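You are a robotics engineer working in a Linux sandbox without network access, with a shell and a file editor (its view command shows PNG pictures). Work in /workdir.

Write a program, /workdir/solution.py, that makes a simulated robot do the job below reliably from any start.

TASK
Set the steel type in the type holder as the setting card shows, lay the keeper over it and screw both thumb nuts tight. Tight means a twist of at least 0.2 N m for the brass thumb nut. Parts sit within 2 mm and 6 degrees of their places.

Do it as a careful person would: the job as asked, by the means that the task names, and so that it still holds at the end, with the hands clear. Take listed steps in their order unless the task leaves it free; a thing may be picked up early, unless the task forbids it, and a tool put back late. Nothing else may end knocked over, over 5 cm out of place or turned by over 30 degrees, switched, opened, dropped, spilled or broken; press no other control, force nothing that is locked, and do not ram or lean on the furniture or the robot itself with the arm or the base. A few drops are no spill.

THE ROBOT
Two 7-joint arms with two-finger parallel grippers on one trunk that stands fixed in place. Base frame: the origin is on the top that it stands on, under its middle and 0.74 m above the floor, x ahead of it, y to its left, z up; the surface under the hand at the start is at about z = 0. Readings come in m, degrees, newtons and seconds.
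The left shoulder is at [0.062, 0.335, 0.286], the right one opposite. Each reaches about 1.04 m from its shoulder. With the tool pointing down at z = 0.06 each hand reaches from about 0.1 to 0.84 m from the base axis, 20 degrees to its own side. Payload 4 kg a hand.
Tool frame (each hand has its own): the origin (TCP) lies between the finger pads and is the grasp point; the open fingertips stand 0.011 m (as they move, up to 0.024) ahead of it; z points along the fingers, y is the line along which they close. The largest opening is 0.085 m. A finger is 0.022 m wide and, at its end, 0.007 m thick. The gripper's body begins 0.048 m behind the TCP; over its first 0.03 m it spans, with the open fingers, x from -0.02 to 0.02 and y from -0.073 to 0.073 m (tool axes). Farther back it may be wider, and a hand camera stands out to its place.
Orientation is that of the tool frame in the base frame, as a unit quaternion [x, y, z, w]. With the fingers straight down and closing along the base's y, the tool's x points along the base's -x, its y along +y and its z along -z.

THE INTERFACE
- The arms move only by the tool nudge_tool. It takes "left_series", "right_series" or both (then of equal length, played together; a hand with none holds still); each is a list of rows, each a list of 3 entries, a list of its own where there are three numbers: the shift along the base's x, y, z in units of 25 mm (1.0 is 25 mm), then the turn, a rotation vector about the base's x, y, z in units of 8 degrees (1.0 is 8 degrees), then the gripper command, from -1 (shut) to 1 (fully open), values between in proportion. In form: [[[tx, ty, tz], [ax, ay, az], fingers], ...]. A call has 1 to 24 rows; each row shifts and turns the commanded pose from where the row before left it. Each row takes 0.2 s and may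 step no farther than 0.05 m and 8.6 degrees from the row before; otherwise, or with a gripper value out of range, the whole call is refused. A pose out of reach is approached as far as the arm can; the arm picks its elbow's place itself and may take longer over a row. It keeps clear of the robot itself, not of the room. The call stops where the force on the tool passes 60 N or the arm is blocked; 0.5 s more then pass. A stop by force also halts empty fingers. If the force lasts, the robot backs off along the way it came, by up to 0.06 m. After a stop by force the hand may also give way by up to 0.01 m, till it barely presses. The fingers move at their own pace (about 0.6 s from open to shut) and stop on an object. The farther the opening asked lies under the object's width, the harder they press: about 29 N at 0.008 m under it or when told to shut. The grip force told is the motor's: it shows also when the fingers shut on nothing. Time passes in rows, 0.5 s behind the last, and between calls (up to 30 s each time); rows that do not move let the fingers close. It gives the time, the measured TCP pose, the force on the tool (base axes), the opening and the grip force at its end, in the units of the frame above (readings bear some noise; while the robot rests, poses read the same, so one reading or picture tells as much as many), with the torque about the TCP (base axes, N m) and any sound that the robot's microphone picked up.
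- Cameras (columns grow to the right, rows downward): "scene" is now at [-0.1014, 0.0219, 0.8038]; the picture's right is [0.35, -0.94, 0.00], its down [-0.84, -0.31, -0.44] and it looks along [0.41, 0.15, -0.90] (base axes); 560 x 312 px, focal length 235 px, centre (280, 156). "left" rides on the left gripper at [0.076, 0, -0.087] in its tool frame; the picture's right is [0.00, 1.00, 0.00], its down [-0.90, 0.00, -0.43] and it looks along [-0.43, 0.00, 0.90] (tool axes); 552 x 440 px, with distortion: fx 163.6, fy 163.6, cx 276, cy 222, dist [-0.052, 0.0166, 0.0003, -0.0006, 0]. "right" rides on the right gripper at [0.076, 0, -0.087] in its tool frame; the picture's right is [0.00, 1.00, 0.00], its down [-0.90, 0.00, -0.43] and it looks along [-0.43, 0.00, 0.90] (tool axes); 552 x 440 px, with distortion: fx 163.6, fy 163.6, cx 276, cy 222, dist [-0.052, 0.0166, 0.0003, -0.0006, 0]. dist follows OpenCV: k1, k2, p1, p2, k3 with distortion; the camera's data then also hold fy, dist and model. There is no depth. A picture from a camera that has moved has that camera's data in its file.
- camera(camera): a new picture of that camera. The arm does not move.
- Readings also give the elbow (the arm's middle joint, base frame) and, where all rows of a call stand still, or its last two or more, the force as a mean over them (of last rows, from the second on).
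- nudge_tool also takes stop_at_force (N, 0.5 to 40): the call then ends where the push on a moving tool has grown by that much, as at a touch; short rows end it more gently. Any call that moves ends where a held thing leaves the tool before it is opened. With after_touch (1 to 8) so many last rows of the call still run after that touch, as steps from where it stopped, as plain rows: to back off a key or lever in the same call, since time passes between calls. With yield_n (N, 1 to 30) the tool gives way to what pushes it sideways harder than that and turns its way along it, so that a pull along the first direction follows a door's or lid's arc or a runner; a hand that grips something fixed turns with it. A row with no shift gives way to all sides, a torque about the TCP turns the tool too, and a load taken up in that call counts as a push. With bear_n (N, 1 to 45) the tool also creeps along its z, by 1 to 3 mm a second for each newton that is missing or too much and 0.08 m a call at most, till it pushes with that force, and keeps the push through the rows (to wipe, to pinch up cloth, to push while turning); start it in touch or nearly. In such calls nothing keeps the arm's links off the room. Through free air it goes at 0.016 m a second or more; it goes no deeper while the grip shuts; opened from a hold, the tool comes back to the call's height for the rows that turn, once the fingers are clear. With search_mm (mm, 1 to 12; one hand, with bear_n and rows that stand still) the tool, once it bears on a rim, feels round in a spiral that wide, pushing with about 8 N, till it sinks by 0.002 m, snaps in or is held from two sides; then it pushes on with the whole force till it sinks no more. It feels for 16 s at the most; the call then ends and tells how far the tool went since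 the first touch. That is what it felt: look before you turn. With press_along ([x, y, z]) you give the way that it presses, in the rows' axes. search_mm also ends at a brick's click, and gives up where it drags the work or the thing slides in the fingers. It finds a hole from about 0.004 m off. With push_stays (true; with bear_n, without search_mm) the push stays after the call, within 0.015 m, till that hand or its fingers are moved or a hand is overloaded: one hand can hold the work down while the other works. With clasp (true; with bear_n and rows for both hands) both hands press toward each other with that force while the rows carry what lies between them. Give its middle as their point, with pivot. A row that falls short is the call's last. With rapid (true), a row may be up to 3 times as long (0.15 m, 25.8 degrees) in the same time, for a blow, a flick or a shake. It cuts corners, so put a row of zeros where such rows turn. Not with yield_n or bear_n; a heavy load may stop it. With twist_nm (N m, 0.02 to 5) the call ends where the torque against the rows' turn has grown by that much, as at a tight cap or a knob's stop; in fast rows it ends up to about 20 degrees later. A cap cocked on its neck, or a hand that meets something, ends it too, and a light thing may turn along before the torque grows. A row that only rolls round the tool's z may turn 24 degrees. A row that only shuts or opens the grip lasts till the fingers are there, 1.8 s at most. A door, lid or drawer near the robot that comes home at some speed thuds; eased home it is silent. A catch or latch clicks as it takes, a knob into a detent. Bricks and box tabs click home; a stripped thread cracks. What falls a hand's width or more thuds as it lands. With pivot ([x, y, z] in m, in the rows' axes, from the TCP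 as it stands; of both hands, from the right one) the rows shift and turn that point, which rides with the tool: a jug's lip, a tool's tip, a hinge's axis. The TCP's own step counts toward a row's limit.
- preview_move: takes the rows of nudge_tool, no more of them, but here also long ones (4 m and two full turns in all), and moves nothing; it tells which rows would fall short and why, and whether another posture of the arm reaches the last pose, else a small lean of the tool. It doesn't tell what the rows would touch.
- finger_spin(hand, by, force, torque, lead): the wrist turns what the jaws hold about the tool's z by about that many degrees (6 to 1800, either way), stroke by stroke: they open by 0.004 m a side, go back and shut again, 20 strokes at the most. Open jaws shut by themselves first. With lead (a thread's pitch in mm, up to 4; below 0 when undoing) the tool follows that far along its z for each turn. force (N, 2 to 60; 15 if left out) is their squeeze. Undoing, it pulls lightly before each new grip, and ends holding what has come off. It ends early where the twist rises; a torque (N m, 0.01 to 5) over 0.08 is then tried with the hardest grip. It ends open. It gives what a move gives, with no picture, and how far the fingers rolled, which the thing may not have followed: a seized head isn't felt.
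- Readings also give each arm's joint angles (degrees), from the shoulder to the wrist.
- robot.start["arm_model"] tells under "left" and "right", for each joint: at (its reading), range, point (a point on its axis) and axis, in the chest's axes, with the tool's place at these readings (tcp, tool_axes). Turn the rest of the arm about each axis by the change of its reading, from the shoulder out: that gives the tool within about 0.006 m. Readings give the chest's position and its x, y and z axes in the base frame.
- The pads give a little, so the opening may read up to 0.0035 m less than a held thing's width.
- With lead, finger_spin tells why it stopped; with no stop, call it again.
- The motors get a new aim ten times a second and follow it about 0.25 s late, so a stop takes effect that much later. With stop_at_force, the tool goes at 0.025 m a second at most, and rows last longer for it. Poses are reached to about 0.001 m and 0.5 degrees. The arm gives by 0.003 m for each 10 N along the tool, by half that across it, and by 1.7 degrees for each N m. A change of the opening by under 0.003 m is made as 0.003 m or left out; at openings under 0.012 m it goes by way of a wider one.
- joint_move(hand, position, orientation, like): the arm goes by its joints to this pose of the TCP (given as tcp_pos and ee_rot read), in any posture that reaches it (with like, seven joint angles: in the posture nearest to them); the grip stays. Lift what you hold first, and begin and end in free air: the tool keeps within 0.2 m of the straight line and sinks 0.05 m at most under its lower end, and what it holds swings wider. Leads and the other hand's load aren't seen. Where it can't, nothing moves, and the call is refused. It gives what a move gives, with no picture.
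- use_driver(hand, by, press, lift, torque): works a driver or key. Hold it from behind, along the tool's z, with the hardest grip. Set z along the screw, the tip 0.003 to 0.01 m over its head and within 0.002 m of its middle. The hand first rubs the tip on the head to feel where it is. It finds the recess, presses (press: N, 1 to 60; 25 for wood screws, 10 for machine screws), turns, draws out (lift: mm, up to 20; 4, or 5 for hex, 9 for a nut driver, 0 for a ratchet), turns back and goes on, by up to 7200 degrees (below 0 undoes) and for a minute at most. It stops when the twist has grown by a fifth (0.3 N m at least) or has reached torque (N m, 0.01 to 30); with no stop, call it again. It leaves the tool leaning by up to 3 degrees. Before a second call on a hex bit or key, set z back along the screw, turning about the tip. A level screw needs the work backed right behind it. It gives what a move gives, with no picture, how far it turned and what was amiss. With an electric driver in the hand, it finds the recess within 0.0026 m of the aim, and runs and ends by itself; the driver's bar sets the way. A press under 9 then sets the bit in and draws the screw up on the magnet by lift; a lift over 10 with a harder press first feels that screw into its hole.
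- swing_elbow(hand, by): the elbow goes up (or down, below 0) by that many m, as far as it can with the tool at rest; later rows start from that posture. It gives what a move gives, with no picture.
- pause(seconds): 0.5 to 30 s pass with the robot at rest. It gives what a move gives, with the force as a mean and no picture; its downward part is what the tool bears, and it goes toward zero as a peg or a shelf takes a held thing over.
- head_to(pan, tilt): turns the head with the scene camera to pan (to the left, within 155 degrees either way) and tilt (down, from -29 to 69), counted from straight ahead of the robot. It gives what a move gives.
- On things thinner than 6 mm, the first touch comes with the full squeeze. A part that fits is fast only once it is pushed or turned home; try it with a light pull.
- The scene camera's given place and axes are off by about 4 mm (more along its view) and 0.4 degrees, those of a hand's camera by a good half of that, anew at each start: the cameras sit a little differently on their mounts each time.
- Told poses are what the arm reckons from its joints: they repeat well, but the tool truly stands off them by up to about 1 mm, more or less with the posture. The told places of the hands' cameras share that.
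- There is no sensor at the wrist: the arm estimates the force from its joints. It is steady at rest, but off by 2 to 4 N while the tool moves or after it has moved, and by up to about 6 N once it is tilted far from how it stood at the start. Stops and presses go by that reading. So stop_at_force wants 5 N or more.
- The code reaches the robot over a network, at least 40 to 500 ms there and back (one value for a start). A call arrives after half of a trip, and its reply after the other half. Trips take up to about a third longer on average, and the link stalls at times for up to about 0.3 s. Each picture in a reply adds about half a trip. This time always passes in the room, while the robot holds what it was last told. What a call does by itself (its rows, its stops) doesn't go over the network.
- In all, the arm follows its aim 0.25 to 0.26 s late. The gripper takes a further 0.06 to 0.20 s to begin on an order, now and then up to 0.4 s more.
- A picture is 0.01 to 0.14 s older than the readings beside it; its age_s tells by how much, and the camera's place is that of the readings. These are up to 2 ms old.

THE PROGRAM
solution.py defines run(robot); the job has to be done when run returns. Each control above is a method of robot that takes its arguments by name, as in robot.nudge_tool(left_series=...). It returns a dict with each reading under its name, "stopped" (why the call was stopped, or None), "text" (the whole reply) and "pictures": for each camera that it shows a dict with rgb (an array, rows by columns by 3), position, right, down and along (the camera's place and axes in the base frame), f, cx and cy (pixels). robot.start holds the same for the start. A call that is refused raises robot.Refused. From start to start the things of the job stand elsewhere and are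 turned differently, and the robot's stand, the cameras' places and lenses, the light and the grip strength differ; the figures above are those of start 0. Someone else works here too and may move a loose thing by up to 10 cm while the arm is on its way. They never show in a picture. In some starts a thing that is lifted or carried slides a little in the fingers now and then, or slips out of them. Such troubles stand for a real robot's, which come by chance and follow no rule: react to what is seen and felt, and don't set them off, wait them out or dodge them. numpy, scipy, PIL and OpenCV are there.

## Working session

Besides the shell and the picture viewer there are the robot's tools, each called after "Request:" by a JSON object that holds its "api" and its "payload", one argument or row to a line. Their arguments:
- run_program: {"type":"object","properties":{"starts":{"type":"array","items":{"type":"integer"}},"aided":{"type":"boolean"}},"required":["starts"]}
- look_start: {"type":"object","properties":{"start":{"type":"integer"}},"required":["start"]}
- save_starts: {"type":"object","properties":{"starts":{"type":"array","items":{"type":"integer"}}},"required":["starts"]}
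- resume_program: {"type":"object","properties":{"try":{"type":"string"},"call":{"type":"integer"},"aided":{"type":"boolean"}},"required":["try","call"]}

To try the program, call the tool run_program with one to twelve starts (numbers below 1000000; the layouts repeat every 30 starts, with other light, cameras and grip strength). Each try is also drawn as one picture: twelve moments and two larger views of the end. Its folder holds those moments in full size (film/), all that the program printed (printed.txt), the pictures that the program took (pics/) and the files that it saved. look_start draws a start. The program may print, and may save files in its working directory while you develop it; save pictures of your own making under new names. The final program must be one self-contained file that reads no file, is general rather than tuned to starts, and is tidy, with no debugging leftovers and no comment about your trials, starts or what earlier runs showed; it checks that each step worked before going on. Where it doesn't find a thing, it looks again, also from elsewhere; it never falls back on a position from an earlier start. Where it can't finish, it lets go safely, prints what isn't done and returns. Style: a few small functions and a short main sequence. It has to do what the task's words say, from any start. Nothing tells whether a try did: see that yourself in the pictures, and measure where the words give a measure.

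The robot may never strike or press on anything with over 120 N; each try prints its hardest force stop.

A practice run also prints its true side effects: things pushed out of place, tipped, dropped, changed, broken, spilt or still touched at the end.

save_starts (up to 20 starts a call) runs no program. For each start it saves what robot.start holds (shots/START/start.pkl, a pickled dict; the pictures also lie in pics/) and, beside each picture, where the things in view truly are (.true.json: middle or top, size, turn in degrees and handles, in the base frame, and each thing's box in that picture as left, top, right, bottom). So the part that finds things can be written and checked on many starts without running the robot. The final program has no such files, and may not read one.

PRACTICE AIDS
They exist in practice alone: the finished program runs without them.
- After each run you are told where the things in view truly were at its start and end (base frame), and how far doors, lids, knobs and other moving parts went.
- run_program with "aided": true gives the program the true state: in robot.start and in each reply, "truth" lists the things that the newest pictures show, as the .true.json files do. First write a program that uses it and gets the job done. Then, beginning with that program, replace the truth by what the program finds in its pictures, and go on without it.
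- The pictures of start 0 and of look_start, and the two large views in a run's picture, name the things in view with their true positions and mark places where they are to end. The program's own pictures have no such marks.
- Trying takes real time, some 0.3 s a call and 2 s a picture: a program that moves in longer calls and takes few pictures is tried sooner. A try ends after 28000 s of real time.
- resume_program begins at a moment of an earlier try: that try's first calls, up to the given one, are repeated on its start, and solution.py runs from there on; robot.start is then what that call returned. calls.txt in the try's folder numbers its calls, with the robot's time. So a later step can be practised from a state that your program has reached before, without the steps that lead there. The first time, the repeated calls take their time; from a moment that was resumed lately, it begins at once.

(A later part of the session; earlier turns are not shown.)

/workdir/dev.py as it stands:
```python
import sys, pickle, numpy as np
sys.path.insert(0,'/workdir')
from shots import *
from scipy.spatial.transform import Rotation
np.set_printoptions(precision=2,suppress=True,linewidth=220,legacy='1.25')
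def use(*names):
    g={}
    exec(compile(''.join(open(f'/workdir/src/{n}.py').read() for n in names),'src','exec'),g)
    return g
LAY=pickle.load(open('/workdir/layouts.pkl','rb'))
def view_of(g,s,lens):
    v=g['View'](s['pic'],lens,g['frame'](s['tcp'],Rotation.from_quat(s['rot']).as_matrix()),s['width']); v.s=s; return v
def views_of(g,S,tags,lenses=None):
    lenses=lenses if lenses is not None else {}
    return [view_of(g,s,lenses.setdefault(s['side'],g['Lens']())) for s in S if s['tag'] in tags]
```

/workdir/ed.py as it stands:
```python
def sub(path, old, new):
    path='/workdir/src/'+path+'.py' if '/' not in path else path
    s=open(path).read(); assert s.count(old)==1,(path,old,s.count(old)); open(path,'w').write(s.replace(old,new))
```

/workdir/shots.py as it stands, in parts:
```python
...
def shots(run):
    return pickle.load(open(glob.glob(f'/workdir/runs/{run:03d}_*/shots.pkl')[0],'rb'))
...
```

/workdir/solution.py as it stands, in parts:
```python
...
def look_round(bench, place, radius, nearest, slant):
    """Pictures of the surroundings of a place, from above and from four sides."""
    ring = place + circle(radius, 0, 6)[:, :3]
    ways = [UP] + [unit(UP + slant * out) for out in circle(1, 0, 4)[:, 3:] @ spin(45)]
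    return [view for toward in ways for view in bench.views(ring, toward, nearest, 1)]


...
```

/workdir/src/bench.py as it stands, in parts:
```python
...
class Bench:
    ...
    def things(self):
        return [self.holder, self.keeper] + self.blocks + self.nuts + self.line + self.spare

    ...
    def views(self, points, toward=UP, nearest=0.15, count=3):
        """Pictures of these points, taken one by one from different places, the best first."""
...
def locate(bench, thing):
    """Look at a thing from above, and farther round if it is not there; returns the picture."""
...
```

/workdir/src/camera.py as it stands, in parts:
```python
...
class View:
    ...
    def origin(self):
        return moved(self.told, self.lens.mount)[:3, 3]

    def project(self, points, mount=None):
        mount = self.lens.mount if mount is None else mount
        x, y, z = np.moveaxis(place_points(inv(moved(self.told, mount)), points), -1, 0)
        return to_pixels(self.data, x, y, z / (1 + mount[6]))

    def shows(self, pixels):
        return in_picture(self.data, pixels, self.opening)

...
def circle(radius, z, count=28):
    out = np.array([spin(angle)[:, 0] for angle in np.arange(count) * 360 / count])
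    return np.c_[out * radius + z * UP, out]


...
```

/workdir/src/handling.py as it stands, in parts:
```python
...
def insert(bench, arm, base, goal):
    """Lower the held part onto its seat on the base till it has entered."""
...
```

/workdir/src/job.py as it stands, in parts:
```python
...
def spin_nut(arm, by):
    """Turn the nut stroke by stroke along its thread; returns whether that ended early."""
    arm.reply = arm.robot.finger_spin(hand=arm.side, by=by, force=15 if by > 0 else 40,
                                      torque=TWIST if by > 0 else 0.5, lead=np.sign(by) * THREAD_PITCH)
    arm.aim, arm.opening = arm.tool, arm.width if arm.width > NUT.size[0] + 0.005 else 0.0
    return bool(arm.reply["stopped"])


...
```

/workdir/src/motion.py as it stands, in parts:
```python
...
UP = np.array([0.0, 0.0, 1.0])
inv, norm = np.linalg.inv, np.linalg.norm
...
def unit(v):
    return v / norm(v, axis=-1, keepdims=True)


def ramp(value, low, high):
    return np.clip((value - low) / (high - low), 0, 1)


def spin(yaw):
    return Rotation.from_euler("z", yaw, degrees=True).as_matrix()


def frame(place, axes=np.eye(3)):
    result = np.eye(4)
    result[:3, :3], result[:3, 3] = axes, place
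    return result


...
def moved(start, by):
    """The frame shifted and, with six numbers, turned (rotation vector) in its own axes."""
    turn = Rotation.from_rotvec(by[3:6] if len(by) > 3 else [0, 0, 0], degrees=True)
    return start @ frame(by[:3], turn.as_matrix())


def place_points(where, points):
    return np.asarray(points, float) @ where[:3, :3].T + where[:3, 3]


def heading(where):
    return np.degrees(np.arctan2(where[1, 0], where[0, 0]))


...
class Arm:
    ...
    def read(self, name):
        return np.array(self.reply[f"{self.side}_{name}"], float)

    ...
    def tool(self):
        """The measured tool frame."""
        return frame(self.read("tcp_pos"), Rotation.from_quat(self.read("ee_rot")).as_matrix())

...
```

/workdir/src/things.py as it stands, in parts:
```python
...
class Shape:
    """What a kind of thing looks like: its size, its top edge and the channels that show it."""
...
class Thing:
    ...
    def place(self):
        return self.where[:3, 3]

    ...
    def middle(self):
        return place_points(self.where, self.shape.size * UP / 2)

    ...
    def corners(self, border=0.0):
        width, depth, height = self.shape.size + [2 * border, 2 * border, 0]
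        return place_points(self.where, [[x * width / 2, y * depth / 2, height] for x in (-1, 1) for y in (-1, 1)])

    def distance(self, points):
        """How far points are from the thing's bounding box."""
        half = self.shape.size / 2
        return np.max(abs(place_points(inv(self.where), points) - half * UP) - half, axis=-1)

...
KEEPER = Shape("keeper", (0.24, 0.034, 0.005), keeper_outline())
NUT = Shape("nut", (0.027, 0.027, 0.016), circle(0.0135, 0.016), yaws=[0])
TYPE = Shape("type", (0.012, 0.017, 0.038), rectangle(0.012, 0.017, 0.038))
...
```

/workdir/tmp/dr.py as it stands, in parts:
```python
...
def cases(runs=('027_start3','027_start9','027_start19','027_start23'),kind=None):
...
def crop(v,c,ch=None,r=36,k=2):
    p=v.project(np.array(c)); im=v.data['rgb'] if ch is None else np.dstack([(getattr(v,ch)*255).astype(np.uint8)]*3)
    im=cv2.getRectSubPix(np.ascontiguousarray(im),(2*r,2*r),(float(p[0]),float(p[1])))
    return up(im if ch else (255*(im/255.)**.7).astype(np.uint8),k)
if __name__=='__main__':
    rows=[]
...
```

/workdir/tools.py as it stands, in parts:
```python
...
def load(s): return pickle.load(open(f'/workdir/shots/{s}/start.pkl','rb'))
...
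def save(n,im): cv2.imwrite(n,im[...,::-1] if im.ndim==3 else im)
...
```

```bash
cd /workdir && cat > tmp/e1.py <<'EOF'
from ed import sub
sub('motion','''    @property
    def pose(self):''','''    @property
    def roll(self):
        """The wrist's last joint, counted the way of the yaw."""
        return -self.sign * self.read("joint angles")[6]

    @property
    def off_aim(self):
        miss = inv(self.aim) @ self.tool
        return norm(miss[:3, 3]) > 0.006 or Rotation.from_matrix(miss[:3, :3]).magnitude() > np.radians(6)

    @property
    def pose(self):''')
sub('motion','''            roll = self.read("joint angles")[6] * -self.sign
            a[3] += 360 * np.round((roll - a[3]) / 360)''','''            a[3] += 360 * np.round((self.roll - a[3]) / 360)''')
sub('motion','''            if stopped or norm(self.tool[:3, 3] - self.aim[:3, 3]) > 0.006:
''','''            if self.off_aim and not stopped:      # the arm may just be late
                self.reply = self.robot.pause(seconds=1.5)
            if stopped or self.off_aim:
''')
sub('job','''        rolled = arm.read("joint angles")[6] - roll
''','''        rolled = arm.roll - roll
''')
sub('job','''arm.load_height), arm.read("joint angles")[6]''','''arm.load_height), arm.roll''')
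sub('job','''    for _ in range(5):
        spin_nut(arm, -1800)''','''    for _ in range(9):
        spin_nut(arm, -1800)''')
EOF
./py tmp/e1.py; grep -B3 -A12 "SHORT" runs/028_start11/log.txt | cut -c1-200 | head -30; sed -n '/^19[4-9]/p' runs/028_start11/calls.txt | cut -c1-260; grep -B14 -A6 "does not stand" runs/028_start11/log.txt | cut -c1-200
./py -c "
import json,glob
f=glob.glob('shots/0/pics/*scene*.true.json')[0]
for t in json.load(open(f)):
    if any(k in t['name'] for k in ('rest','keeper','nut','holder','block','dash')): print(t)
" 2>&1 | cut -c1-250
```

```text
[279s 241]   aim shot 27 change [-0.9, 1.5, -2.0] [ 0.34 -1.87 -0.  ] | held letter p type err [1.3, 2.2, 1.7] yaw 0.1 tilt 8 | base type holder err [1.4, 0.1] yaw 0.0 tilt 0 z -0.5
[287s 251]   felt to 13.6 F [-0.4  3.4  1.5]
[290s 255]      glyph check_type 0.87 [-1.0, 0.0] letter p type err [1.4, 1.1, -0.5] yaw 0.0 tilt 0
[297s 261]     SHORT left travel park rows 30 pose [   0.3     0.63    0.28 -101.2     0.41] q [-46.1  12.5   6.8  98.2  -1.4  69.  -25.6] elbow [0.12 0.4  0.7 ] ["left joints allow a turn about the t
[297s 261] TROUBLE the left arm was stopped: None call 196
[311s 272]      align find_again 1.0 [-0.4, -0.1, 0.0] [0.   0.   0.11]
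[311s 272] find_again holder True type holder err [1.2, 0.5] yaw 0.1 tilt 0 shot 29
[311s 272] LOOKED FOR type [191.0, 481.2, 6.0] tilt 0.0 letter k type err [2.0, 0.2, -0.0] yaw 0.1 tilt 0
[336s 291] == call 208 type ('right', 'pick', array([   0.19,    0.47,    0.05, -105.94,   20.  ]), 'goal', [246.1, 302.5, 7.5], 'cost', 35, 'of', 7, 'q', [79, 71, -15, 24, 18, 66, -11])
[338s 294]      glyph confirm 0.95 [0.8, -1.0] 
[338s 294]   confirm ([-1.2, -0.5, 0.0], 'letter k type err [0.8, -0.3, -0.0] yaw 0.1 tilt 0') shot 30
[348s 303]   picked w 0.0172
[355s 316]      align take_aim 1.0 [0.9, -0.3, 0.0] [ 0.    0.   -0.28]
[355s 316]      glyph see_held_type 0.91 [0.0, 0.4] 
[355s 316]      foot 0.81 [0.0, -2.6, -1.0]
[355s 316]      glyph see_held_type 0.94 [0.2, 0.6] 
194 290.5 s camera
195 291.5 s nudge_tool
196 297.1 s nudge_tool
197 298.7 s pause
198 298.9 s preview_move
199 304.3 s nudge_tool
[443s 417] == call 303 type ('left', 'pick', array([  0.2 ,   0.51,   0.06, 164.06,  -4.  ]), 'goal', [246.1, 221.6, 8.2], 'cost', 46, 'of', 10, 'q', [-56, 11, -10, 139, 10, 33, 55])
[446s 420]      glyph confirm 0.76 [0.0, 0.2] 
[446s 420]   confirm ([0.2, -0.1, 0.0], 'dash type err [1.7, 0.8, -0.0] yaw 0.1 tilt 0') shot 42
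[452s 426]   picked w 0.012
[462s 440]      align take_aim 0.97 [-1.4, -0.4, -0.1] [0.   0.   0.41]
[462s 440]      glyph see_held_type 0.51 [-0.6, 7.2] 
[462s 440]      foot 0.99 [-0.4, 0.0, 2.8]
[462s 440]      glyph see_held_type 0.53 [-1.2, -0.6] 
[462s 440]      foot 0.98 [-0.4, -0.0, 2.8]
[462s 440]   aim shot 44 change [-0.7, -0.4, -1.8] [ 0.39 -0.81  0.  ] | held dash type err [2.2, 0.2, 1.5] yaw 0.9 tilt 11 | base n/a z 0.1
[470s 450]     # 325 nudge_tool STOP stopped in row 7 (left hand): the force on the tool changed by as much as was asked; the commanded pose now li
[471s 452]     # 326 nudge_tool STOP stopped in row 2 (left hand): the force on the tool changed by as much as was asked; the commanded pose now li
[471s 452]   felt to 16.8 F [0.1 0.7 1.2]
[475s 457]      glyph check_type 0.63 [0.2, 1.2] dash type err [2.0, 0.8, 0.1] yaw 0.1 tilt 0
[475s 457] TROUBLE a piece of type does not stand in its pocket call 330
[483s 464]      align find_again 0.98 [-0.1, 0.5, 0.0] [0.  0.  0.1]
[483s 464] find_again holder True type holder err [1.2, 1.1] yaw 0.1 tilt 0 shot 46
[483s 464] LOOKED FOR type [246.3, 223.1, 8.1] tilt 0.0 dash type err [1.3, 1.1, 0.1] yaw 0.1 tilt 0
[502s 480] == call 340 type ('right', 'pick', array([   0.25,   -0.01,    0.05, -108.38,   -0.  ]), 'goal', [246.3, 207.1, 8.1], 'cost', 0, 'of', 66, 'q', [41, 28, -25, 116, 18, 40, -5])
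[505s 483]      glyph confirm 0.95 [0.2, -0.4] 
[505s 483]   confirm ([-0.4, -0.1, 0.0], 'figure seven type err [0.6, -0.7, -0.0] yaw -0.4 tilt 0') shot 47
Traceback (most recent call last):
  File "<string>", line 5, in <module>
    if any(k in t['name'] for k in ('rest','keeper','nut','holder','block','dash')): print(t)
       ~~~^^^^^^^^^^^^^^^^^^^^^^^^^^^^^^^^^^^^^^^^^^^^^^^^^^^^^^^^^^^^^^^^^^^^^^^^^
  File "<string>", line 5, in <genexpr>
    if any(k in t['name'] for k in ('rest','keeper','nut','holder','block','dash')): print(t)
                ~^^^^^^^^
TypeError: string indices must be integers, not 'str'
```

```bash
cd /workdir && cat > tmp/d2.py <<'EOF'
import sys; sys.path.insert(0,'/workdir/tmp')
from dr import *
rows=[]
for name,b,part,t,far,near in cases():
    print(name,part.shape.name,len(far),len(near),{k:v for k,v in t.items() if k not in('box',)})
    if name in ('3.0','3.3','9.2','9.4','19.1','23.0'):
        ims=[crop(v,t['centre'],None,r=34,k=3) for v in near]
        ims+=[np.zeros_like(ims[0])]*(5-len(ims)); rows.append(np.hstack(ims))
save('tmp/a.png',np.vstack(rows))
EOF
./py tmp/d2.py | cut -c1-220
```

```text
3.0 type 5 5 {'name': 'dash type', 'centre': [0.116, -0.142, 0.006], 'size': [0.012, 0.017, 0.038], 'yaw': -47.0, 'tilt': 90, 'foot_top_z': [0.0, 0.013]}
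3.1 type 5 5 {'name': 'letter k type', 'centre': [0.188, -0.136, 0.042], 'size': [0.012, 0.017, 0.038], 'yaw': -87.0, 'tilt': 0, 'foot_top_z': [0.023, 0.061]}
3.2 type 5 5 {'name': 'figure four type', 'centre': [0.263, -0.326, 0.006], 'size': [0.012, 0.017, 0.038], 'yaw': -75.0, 'tilt': 90, 'foot_top_z': [0.0, 0.013]}
3.3 type 5 5 {'name': 'letter p type', 'centre': [0.218, -0.141, 0.029], 'size': [0.012, 0.017, 0.038], 'yaw': 22.0, 'tilt': 90, 'foot_top_z': [0.023, 0.036]}
3.4 type 5 5 {'name': 'figure three type', 'centre': [0.22, -0.374, 0.006], 'size': [0.012, 0.017, 0.038], 'yaw': 102.0, 'tilt': 90, 'foot_top_z': [0.0, 0.013]}
3.5 nut 5 5 {'name': 'brass thumb nut', 'centre': [0.196, -0.068, 0.008], 'size': [0.027, 0.027, 0.016], 'yaw': 160.0, 'tilt': 180, 'foot_top_z': [0.0, 0.016]}
9.0 type 5 5 {'name': 'dash type', 'centre': [0.149, 0.279, 0.009], 'size': [0.012, 0.017, 0.038], 'yaw': -35.0, 'tilt': 90, 'foot_top_z': [0.0, 0.017]}
9.1 type 5 5 {'name': 'figure five type', 'centre': [0.254, -0.019, 0.006], 'size': [0.012, 0.017, 0.038], 'yaw': -78.0, 'tilt': 90, 'foot_top_z': [0.0, 0.013]}
9.2 type 5 5 {'name': 'figure four type', 'centre': [0.216, -0.212, 0.021], 'size': [0.012, 0.017, 0.038], 'yaw': 62.0, 'tilt': 90, 'foot_top_z': [0.015, 0.028]}
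9.3 type 5 5 {'name': 'letter p type', 'centre': [0.22, 0.053, 0.032], 'size': [0.012, 0.017, 0.038], 'yaw': -104.0, 'tilt': 90, 'foot_top_z': [0.023, 0.04]}
9.4 type 5 5 {'name': 'figure three type', 'centre': [0.235, 0.019, 0.019], 'size': [0.012, 0.017, 0.038], 'yaw': 32.0, 'tilt': 27, 'foot_top_z': [0.0, 0.039]}
9.5 nut 5 5 {'name': 'brass thumb nut', 'centre': [0.297, -0.099, 0.008], 'size': [0.027, 0.027, 0.016], 'yaw': -109.0, 'tilt': 0, 'foot_top_z': [0.0, 0.016]}
9.6 keeper 5 5 {'name': 'type keeper', 'centre': [0.276, 0.117, 0.02], 'size': [0.24, 0.034, 0.005], 'yaw': -82.0, 'tilt': 0, 'foot_top_z': [0.018, 0.023]}
19.0 type 5 5 {'name': 'dash type', 'centre': [0.242, 0.289, 0.019], 'size': [0.012, 0.017, 0.038], 'yaw': -95.0, 'tilt': 0, 'foot_top_z': [0.0, 0.038]}
19.1 type 11 5 {'name': 'letter k type', 'centre': [0.221, 0.329, 0.034], 'size': [0.012, 0.017, 0.038], 'yaw': -97.0, 'tilt': 0, 'foot_top_z': [0.015, 0.053]}
19.2 type 5 5 {'name': 'figure five type', 'centre': [0.239, -0.012, 0.006], 'size': [0.012, 0.017, 0.038], 'yaw': 24.0, 'tilt': 90, 'foot_top_z': [0.0, 0.013]}
19.3 type 5 5 {'name': 'letter p type', 'centre': [0.26, 0.13, 0.042], 'size': [0.012, 0.017, 0.038], 'yaw': -91.0, 'tilt': 0, 'foot_top_z': [0.023, 0.061]}
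19.4 type 5 5 {'name': 'figure three type', 'centre': [0.105, 0.001, 0.006], 'size': [0.012, 0.017, 0.038], 'yaw': -162.0, 'tilt': 90, 'foot_top_z': [0.0, 0.013]}
19.5 nut 5 5 {'name': 'brass thumb nut', 'centre': [0.382, 0.316, 0.008], 'size': [0.027, 0.027, 0.016], 'yaw': -77.0, 'tilt': 0, 'foot_top_z': [0.0, 0.016]}
19.6 keeper 5 5 {'name': 'type keeper', 'centre': [0.36, 0.133, 0.021], 'size': [0.24, 0.034, 0.005], 'yaw': -103.0, 'tilt': 180, 'foot_top_z': [0.018, 0.023]}
23.0 type 5 5 {'name': 'dash type', 'centre': [0.241, 0.17, 0.029], 'size': [0.012, 0.017, 0.038], 'yaw': -24.0, 'tilt': 90, 'foot_top_z': [0.023, 0.036]}
23.1 type 5 5 {'name': 'letter k type', 'centre': [0.239, 0.3, 0.019], 'size': [0.012, 0.017, 0.038], 'yaw': -91.0, 'tilt': 0, 'foot_top_z': [0.0, 0.038]}
23.2 type 5 5 {'name': 'figure five type', 'centre': [0.137, 0.015, 0.021], 'size': [0.012, 0.017, 0.038], 'yaw': 86.0, 'tilt': 90, 'foot_top_z': [0.015, 0.028]}
23.3 type 5 5 {'name': 'figure four type', 'centre': [0.271, 0.083, 0.029], 'size': [0.012, 0.017, 0.038], 'yaw': 0.0, 'tilt': 90, 'foot_top_z': [0.023, 0.036]}
23.4 type 5 5 {'name': 'letter p type', 'centre': [0.308, 0.182, 0.006], 'size': [0.012, 0.017, 0.038], 'yaw': -108.0, 'tilt': 90, 'foot_top_z': [0.0, 0.013]}
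23.5 type 5 5 {'name': 'figure three type', 'centre': [0.067, 0.019, 0.014], 'size': [0.012, 0.017, 0.038], 'yaw': -94.0, 'tilt': 119, 'foot_top_z': [-0.003, 0.031]}
23.6 nut 5 5 {'name': 'brass thumb nut', 'centre': [0.231, -0.017, 0.008], 'size': [0.027, 0.027, 0.016], 'yaw': 101.0, 'tilt': 180, 'foot_top_z': [0.0, 0.016]}
23.7 keeper 5 5 {'name': 'type keeper', 'centre': [0.317, 0.123, 0.014], 'size': [0.24, 0.034, 0.005], 'yaw': -84.0, 'tilt': 140, 'foot_top_z': [0.0, 0.029]}
```

View /workdir/tmp/a.png

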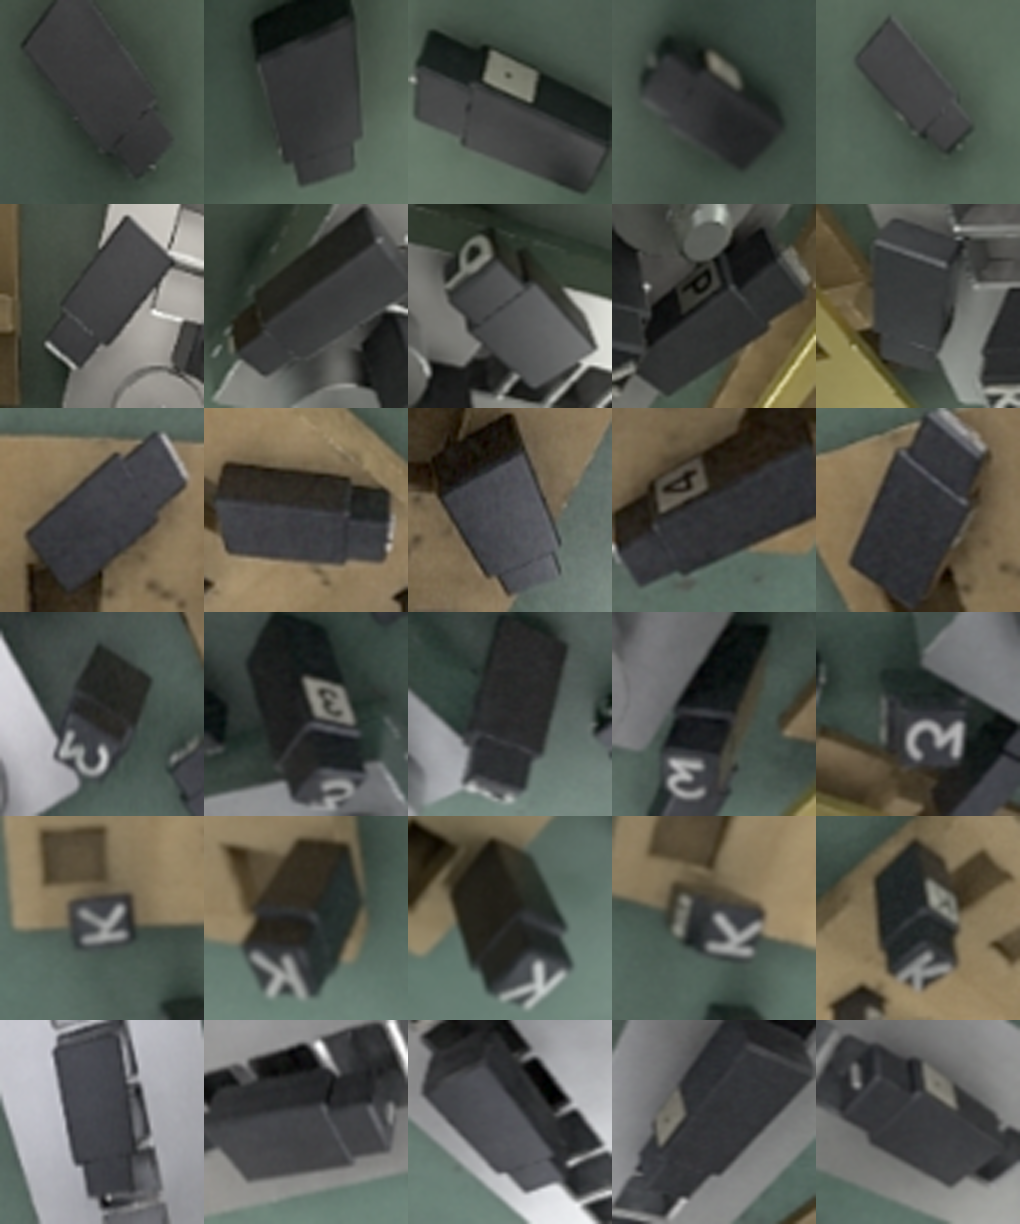

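```bash
cd /workdir && ./py -c "
import pickle
S=pickle.load(open('runs/028_start5/shots.pkl','rb')); seen=set()
for s in S:
  for t in s['truth']:
    if not t['name'].endswith(' type') and t['name'] not in seen: seen.add(t['name']); print({k:v for k,v in t.items() if k!='box'})
" 2>&1 | cut -c1-200 | head -20
```

```text
{'name': 'type keeper', 'centre': [0.343, 0.113, 0.02], 'size': [0.24, 0.034, 0.005], 'yaw': -108.0, 'tilt': 0, 'foot_top_z': [0.018, 0.023]}
{'name': 'brass thumb nut', 'centre': [0.352, 0.297, 0.008], 'size': [0.027, 0.027, 0.016], 'yaw': -90.0, 'tilt': 0, 'foot_top_z': [0.0, 0.016]}
{'name': 'outer plate', 'centre': [0.212, -0.807, 0.02], 'size': [0.075, 0.025, 0.004], 'yaw': -90.0, 'tilt': 0, 'foot_top_z': [0.018, 0.022]}
{'name': 'keeper rest', 'centre': [0.343, 0.113, 0.009], 'size': [0.2, 0.044, 0.018], 'yaw': -108.0, 'tilt': 0, 'foot_top_z': [0.0, 0.018]}
{'name': 'push-on clip', 'centre': [0.267, -0.807, 0.019], 'size': [0.069, 0.019, 0.002], 'yaw': -90.0, 'tilt': 0, 'foot_top_z': [0.018, 0.02]}
{'name': 'type holder leaflet', 'centre': [0.552, -0.235, 0.133], 'size': [0.42, 0.193, 0.265], 'yaw': -90.0, 'tilt': 0, 'foot_top_z': [0.0, 0.265]}
{'name': 'type holder', 'centre': [0.245, 0.13, 0.027], 'size': [0.245, 0.056, 0.053], 'yaw': -90.0, 'tilt': 0, 'foot_top_z': [0.0, 0.053]}
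{'name': 'setting card', 'centre': [0.54, 0.279, 0.133], 'size': [0.42, 0.193, 0.265], 'yaw': -86.0, 'tilt': 0, 'foot_top_z': [0.0, 0.265]}
{'name': 'type block', 'centre': [0.247, 0.364, 0.008], 'size': [0.135, 0.1, 0.015], 'yaw': -74.0, 'tilt': 0, 'foot_top_z': [0.0, 0.015]}
```

```bash
cd /workdir && cat > tmp/d3.py <<'EOF'
import sys; sys.path.insert(0,'/workdir/tmp')
from dr import *
rows=[]
def masks(v):
    rgb=v.data['rgb'].astype(np.float32)/v.lens.mat
    r,g_,b=(np.log(cv2.GaussianBlur(c,(0,0),.7)+6) for c in np.moveaxis(rgb,-1,0))
    v.a=np.clip((r-g_)/1.0,0,1); v.b=np.clip((g_-b)/1.2,0,1)
    v.brass=ramp((g_-b)-0.8*(r-g_),0.0,0.12)*v.golden
for name,b,part,t,far,near in cases(kind=['keeper','nut']):
    if name in('9.5','19.5'): continue
    ims=[]
    for v in near[:3]:
        masks(v)
        r=100 if part.shape is KEEPER else 40
        ims+=[crop(v,t['centre'],ch,r=r,k=95/r) for ch in (None,'brass')]
    rows.append(np.hstack([cv2.resize(i,(190,190)) for i in ims]))
save('tmp/a.png',np.vstack(rows))
EOF
./py tmp/d3.py; grep -B12 -A4 "does not come tight" runs/028_start11/log.txt | cut -c1-210
```

```text
[752s 729]     # 538 nudge_tool STOP stopped in row 3 (right hand): the force on the tool changed by as much as was asked; the commanded pose now l
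[752s 729]   felt to 48.9 F [ 0.4 -0.1  3.1]
[816s 804]     # 539 spin [245.3, 336.1, 75.3] 0.0416 ['fingers rolled: 970.0']
[889s 900]     # 540 spin [245.2, 335.2, 73.6] 0.0416 ['fingers rolled: 910.0']
[928s 960]     # 541 finger_spin STOP the twist at the wrist rose to the torque asked for
[928s 960]     # 541 spin [245.0, 335.8, 73.4] 0.0416 ['fingers rolled: 285.0', 'stopped: the twist at the wrist rose to the torque asked for']
[928s 960]   tighten False 44.9
[991s 1062]     # 542 spin [245.5, 336.1, 75.4] 0.042 ['fingers rolled: -760.0']
[1062s 1165]     # 543 spin [245.5, 335.8, 77.6] 0.042 ['fingers rolled: -720.0']
[1134s 1266]     # 544 spin [246.2, 335.4, 81.6] 0.042 ['fingers rolled: -720.0']
[1153s 1293]     # 545 finger_spin STOP it has come off its thread and is still held
[1153s 1293]     # 545 spin [245.7, 335.7, 86.3] 0.0276 ['fingers rolled: -180.0']
[1153s 1293] TROUBLE a thumb nut does not come tight call 545
[1164s 1309]     # 554 nudge_tool STOP stopped in row 6 (right hand): the force on the tool changed by as much as was asked; the commanded pose now l
[1166s 1311]     # 555 nudge_tool STOP stopped in row 3 (right hand): the force on the tool changed by as much as was asked; the commanded pose now l
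[1166s 1311]   felt to 4.2 F [0.1 0.9 1.6]
[1178s 1323]      align find_again 0.95 [0.1, 0.7, 0.0] [ 0.    0.   -0.38]
```

View /workdir/tmp/a.png

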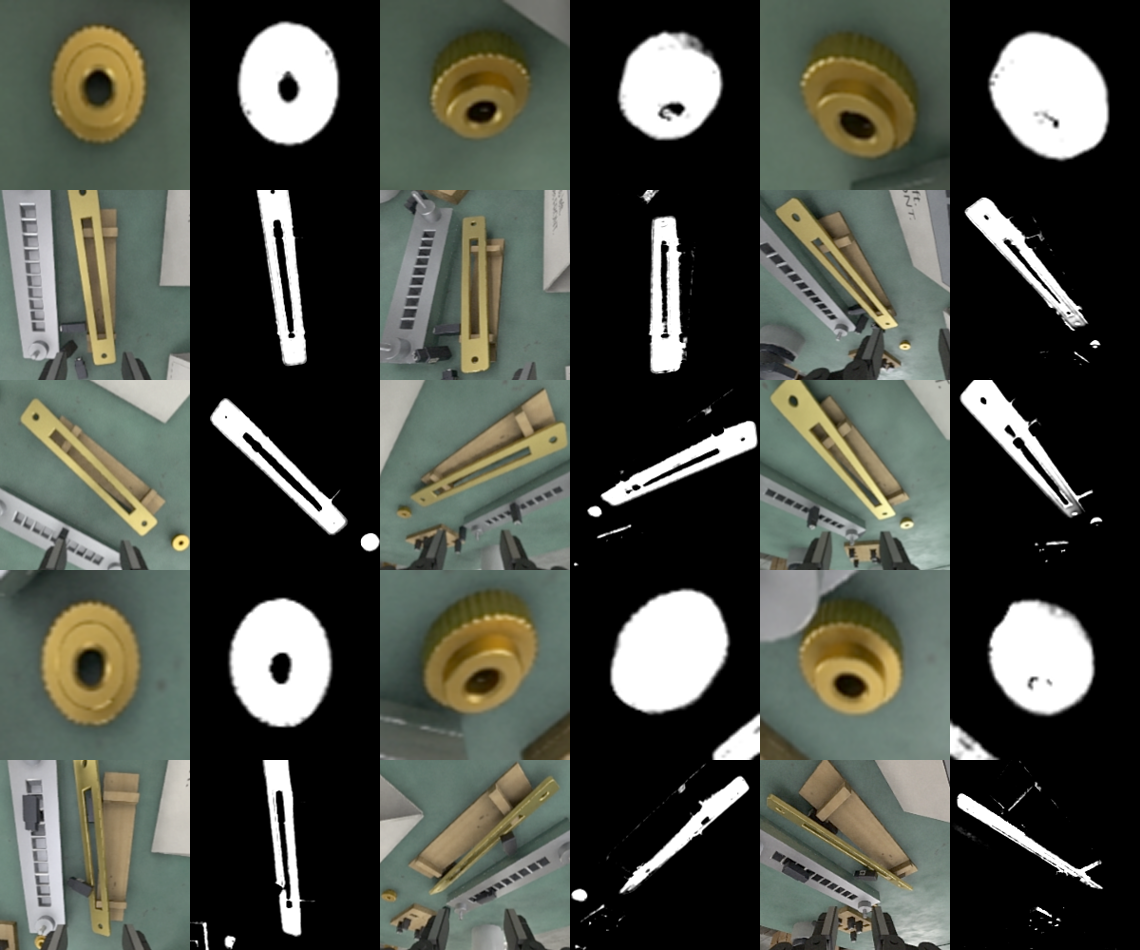

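```bash
cd /workdir && cat > tmp/e2.py <<'EOF'
from ed import sub
sub('motion','from scipy.ndimage import gaussian_filter1d','from scipy.ndimage import gaussian_filter, gaussian_filter1d, map_coordinates')
sub('motion','''def tool_axes(pose):''','''def voxels(size, cell):
    """Points that fill a box round the origin, indexed by x, y and z."""
    counts = np.round(np.divide(size, cell))
    return np.stack(np.meshgrid(*[(np.arange(n) - (n - 1) / 2) * cell for n in counts], indexing="ij"), -1)


def tool_axes(pose):''')
sub('camera','''        self.pale =''','''        self.brass = self.golden * ramp(green - blue - 0.8 * (red - green), 0.0, 0.12)
        self.pale =''')
sub('things','''SLOTS = [[u''','''

def filling(shape, cell, is_solid):
    """Points that fill a shape, counted from its middle."""
    points = voxels(shape.size, cell).reshape(-1, 3)
    return points[is_solid(*abs(points[:, :2].T), points[:, 2] + shape.size[2] / 2)]


TYPE.metal, TYPE.filling = "steel", filling(TYPE, 0.0024, lambda x, y, z: (z < 0.028) | (y < 0.0063))
NUT.metal, NUT.filling = "brass", filling(NUT, 0.0026, lambda x, y, z: np.hypot(x, y) < np.where(z < 0.006, 0.009, 0.013))
KEEPER.metal, KEEPER.filling = "brass", filling(KEEPER, 0.0042, lambda x, y, z: (x > 0.082) | (y > 0.007))

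SLOTS = [[u''')
sub('things','''BOARD_FACE = moved(np.eye(4), [0, 0, 0, 60, 0, 0])


''','''BOARD_FACE = moved(np.eye(4), [0, 0, 0, 60, 0, 0])

''') if False else None
sub('things','''        self.inside = outline''','''        self.metal = self.filling = None      # of loose parts: the channel that shows them, and points in them
        self.inside = outline''')
EOF
./py tmp/e2.py
cat > src/rescue.py <<'EOF'


# ---------------------------------------------------------------- parts that have fallen

def look_round(bench, place, radius, nearest, slant):
    """Pictures of the surroundings of a place, from above and from four sides."""
    ring = place + circle(radius, 0, 6)[:, :3]
    ways = [UP] + [unit(UP + slant * out) for out in circle(1, 0, 4)[:, 3:] @ spin(45)]
    return [view for toward in ways for view in bench.views(ring, toward, nearest, 1)]


def occupancy(views, metal, points, others):
    """How well pictures agree that points are of a metal: 1 all do, 0 unseen or explained by other things."""
    total = np.zeros(len(points))
    for view in views:
        evidence = 2.5 * getattr(view, metal) - 1.5
        for other in others:
            if other.shape.metal == metal:
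                box = np.r_[other.corners(0.001), other.corners(0.001) - other.where[:3, 2] * other.shape.size[2]]
                cv2.fillConvexPoly(evidence, cv2.convexHull(view.project(box).round().astype(np.int32)), 0.0)
        pixels = view.project(points)
        clear = view.shows(pixels)
        for other in others:
            if other.shape.metal != metal:
                below = (other.corners()[:, 2].max() - points[:, 2:]) / (view.origin[2] - points[:, 2:])
                clear &= (below[:, 0] < 0) | (other.distance(points + (view.origin - points) * below) > 0.001)
        total += clear * map_coordinates(evidence, pixels[:, ::-1].T, order=1)
    return total / len(views)


class Cloud:
    """The occupancy of the space over a place on the bench, into which a shape can be fitted."""

    def __init__(self, views, shape, others, place, reach, cell):
        self.shape, self.cell = shape, cell
        self.points = voxels([2 * reach, 2 * reach, 0.084], cell) + [*place[:2], 0.036]
        others = [other for other in others if other.distance(place) < 1.5 * reach + 0.04]
        self.values = occupancy(views, shape.metal, self.points.reshape(-1, 3), others).reshape(self.points.shape[:3])
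        self.values[self.points[..., 2] < 0] = -1

    def fit(self, middles, turns, rounds):
        """Improve guesses of the shape's middle and turn by ever smaller random steps; returns score and frame."""
        chance, size = np.random.default_rng(0), self.shape.size
        for step in rounds:
            values = gaussian_filter(self.values, 0.3 * step / self.cell)
            inside = middles[:, None] + self.shape.filling @ turns.as_matrix().transpose(0, 2, 1)
            cells = np.moveaxis(inside - self.points[0, 0, 0], -1, 0) / self.cell
            scores = map_coordinates(values, cells, order=1, cval=-1).mean(1)
            best = np.argsort(-scores)[:60].repeat(10)
            steps = chance.normal(size=(len(best), 6)) * step * (np.arange(len(best)) % 10 > 0)[:, None]
            middles = middles[best] + turns[best].apply(steps[:, :3] * np.sqrt(size / size.min()) / 2)
            turns = turns[best] * Rotation.from_rotvec(steps[:, 3:] / np.sqrt(size @ size - size ** 2))
        return scores.max(), moved(frame(middles[0], turns[0].as_matrix()), -size * UP / 2)

    def find(self):
        weights = ramp(gaussian_filter(self.values, 0.002 / self.cell), 0.0, 1.0).ravel() ** 3 + 1e-9
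        starts = np.random.default_rng(0).choice(len(weights), 4000, p=weights / weights.sum())
        return self.fit(self.points.reshape(-1, 3)[starts], Rotation.random(len(starts), 0), np.geomspace(0.012, 0.0005, 20))


def look_for(bench, part):
    locate(bench, bench.holder)
EOF
cat > tmp/d4.py <<'EOF'
import sys,time; sys.path.insert(0,'/workdir/tmp')
from dr import *
def tilt(w): return np.degrees(np.arccos(np.clip(w[2,2],-1,1)))
def fix_earlier(b,part,t0,views):
    # earlier dropped parts have stale poses: widen them with the truth
    for o in b.things:
        if o is not part and o.shape is TYPE and abs(o.place[2]-.006)>.0005 and o.place[2]!=.008 and np.allclose(o.where[:3,:3],np.eye(3)):
            o.shape=Shape('blob',(.04,.04,.038),TYPE.outline); o.shape.metal='steel'
def draw(v,shape,w,c,r=36,k=2.4):
    im=crop(v,c,None,r,k); p0=v.project(np.array(c))
    P=place_points(w,shape.filling+shape.size*UP/2); q=(v.project(P)-p0+r)*k
    cv2.polylines(im,[cv2.convexHull(q.round().astype(np.int32))],True,(255,0,0),1)
    h=(v.project(place_points(w,[shape.size*UP,[0,-.0085,.022]]))-p0+r)*k
    cv2.circle(im,tuple(h[0].round().astype(int).tolist()),3,(0,255,255),1); cv2.circle(im,tuple(h[1].round().astype(int).tolist()),3,(255,0,255),1)
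    return im
if __name__=='__main__':
  for name,b,part,t,far,near in cases():
    if name=='19.5': continue
    fix_earlier(b,part,t,far); others=[o for o in b.things if o is not part]; t0=time.time()
    sh=part.shape; half=sh.size.max()/2
    s1,w1=Cloud(far,sh,others,part.middle*[1,1,0],.13+half,.003).find(); m1=Thing(sh,w1).middle; t1=time.time()
    s2,w2=Cloud(near,sh,others,np.array(t['centre'])+[.004,-.003,0],.025+half,.0015 if half<.1 else .0025).find(); m2=Thing(sh,w2).middle
    print(name,sh.name,f'far {s1:.2f}',np.round((m1-t['centre'])*1e3),f'{tilt(w1):.0f} | near {s2:.2f}',np.round((m2-t['centre'])*1e3,1),f"tilt {tilt(w2):.0f}/{t['tilt']} yaw {heading(w2):.0f}/{t['yaw']}  t {t1-t0:.1f} {time.time()-t1:.1f}",flush=True)
EOF
./py tmp/d4.py
```

```text
3.0 type far 0.89 [ 0. -2.  3.] 97 | near 0.94 [ 0.2 -2.3  2.2] tilt 91/90 yaw -136/-47.0  t 1.3 0.7
3.1 type far 0.62 [-0. -1. -1.] 1 | near 0.70 [ 0.1 -2.4 -0.6] tilt 2/0 yaw 87/-87.0  t 1.2 0.9
3.2 type far 0.92 [-1. -0.  3.] 98 | near 0.89 [ 0.1  0.9 -0.4] tilt 90/90 yaw 104/-75.0  t 1.3 0.9
3.3 type far 0.85 [-68. -96. -19.] 92 | near 0.39 [ 6.2  6.1 -9.5] tilt 160/90 yaw 170/22.0  t 1.3 0.8
3.4 type far 0.89 [1. 0. 3.] 91 | near 0.76 [ 0.2  0.  -0.2] tilt 89/90 yaw 154/102.0  t 1.1 0.9
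3.5 nut far 0.97 [-1. -2.  3.] 166 | near 0.92 [ 0.2 -1.4  2.3] tilt 172/180 yaw -46/160.0  t 1.6 0.7
9.0 type far 0.90 [1. 1. 0.] 91 | near 0.95 [ 0.7  1.  -1. ] tilt 90/90 yaw -36/-35.0  t 1.1 0.8
9.1 type far 0.80 [-1. -1.  3.] 101 | near 0.93 [0.2 0.2 0.4] tilt 90/90 yaw 165/-78.0  t 1.1 0.9
9.2 type far 0.54 [-2.  0.  4.] 110 | near 0.80 [-1.5 -0.   3. ] tilt 100/90 yaw -42/62.0  t 1.0 0.7
9.3 type far 0.93 [-168.  -46.   37.] 91 | near 0.66 [-1.5 -0.1 -2.2] tilt 98/90 yaw -103/-104.0  t 1.1 0.8
9.4 type far 0.38 [16. 36.  0.] 4 | near 0.60 [1.8 0.2 0.5] tilt 12/27 yaw 137/32.0  t 1.4 1.0
9.5 nut far 0.97 [-1.  1.  2.] 20 | near 0.95 [-0.5  0.4  0.4] tilt 4/0 yaw -155/-109.0  t 1.6 0.9
9.6 keeper far 0.81 [ 1.  1. -4.] 177 | near 0.93 [ 0.2  0.7 -1.8] tilt 1/0 yaw -81/-82.0  t 6.4 3.3
19.0 type far 0.69 [ 1. -1.  0.] 1 | near 0.79 [ 1.1 -1.6  0. ] tilt 4/0 yaw -38/-95.0  t 1.1 0.8
19.1 type far 0.29 [-2. -1.  1.] 25 | near 0.22 [-1.2 -2.  -1.3] tilt 175/0 yaw -104/-97.0  t 1.9 1.0
19.2 type far 0.92 [-2.  2.  3.] 90 | near 0.93 [-1.2  1.   1.3] tilt 85/90 yaw 24/24.0  t 1.8 1.0
19.3 type far 0.50 [-0. -1. -8.] 179 | near 0.66 [-1.8 -1.8 -1.1] tilt 6/0 yaw -161/-91.0  t 1.4 0.8
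19.4 type far 0.97 [-60.  17.  18.] 156 | near 0.76 [-1.   0.3 -0.3] tilt 91/90 yaw -115/-162.0  t 1.3 0.7
19.6 keeper far 0.86 [ 3.  2. -6.] 7 | near 0.89 [ 0.6  1.  -3.6] tilt 0/180 yaw -103/-103.0  t 6.4 2.5
23.0 type far 0.93 [-0.  2.  3.] 93 | near 0.96 [-0.1  1.3 -0.5] tilt 89/90 yaw 157/-24.0  t 1.3 1.0
23.1 type far 0.49 [-2. -1.  0.] 3 | near 0.59 [-0.4  0.6 -0.2] tilt 1/0 yaw 86/-91.0  t 1.4 1.0
23.2 type far 1.00 [-129.   -4.   12.] 59 | near 0.82 [-0.7  0.1  2.3] tilt 97/90 yaw -5/86.0  t 1.2 1.4
23.3 type far 0.84 [-0. -1.  3.] 101 | near 0.94 [-2.5 -0.3 -0.3] tilt 90/90 yaw -118/0.0  t 2.0 1.0
23.4 type far 0.93 [-2.  0.  3.] 100 | near 0.82 [-2.2  0.6  3.1] tilt 90/90 yaw -20/-108.0  t 1.8 0.9
23.5 type far 0.98 [-30. -18.  51.] 73 | near 0.99 [-34.3 -12.1  38. ] tilt 84/119 yaw 180/-94.0  t 1.4 0.7
23.6 nut far 0.96 [-2.  0.  0.] 179 | near 0.96 [-1.4 -0.6 -0.7] tilt 180/180 yaw -47/101.0  t 1.7 0.8
23.7 keeper far 0.69 [9. 2. 4.] 108 | near 0.69 [ 0.6 -0.4 -1.5] tilt 137/140 yaw 96/-84.0  t 5.7 2.9
```

```bash
cd /workdir && cat > tmp/d5.py <<'EOF'
import sys,time; sys.path.insert(0,'/workdir/tmp')
from d4 import *
rows=[]
for name,b,part,t,far,near in cases(kind=['type']):
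    if name not in sys.argv[1:]: continue
    ims=[crop(v,t['centre'],ch,r=38,k=1.55) for v in near for ch in (None,'steel')]
    rows.append(np.hstack(ims))
save('tmp/a.png',np.vstack(rows))
EOF
./py tmp/d5.py 3.0 3.3 9.2 9.3 9.4 19.1 19.3 23.1 23.4 23.5
```

```text
(no output)
```

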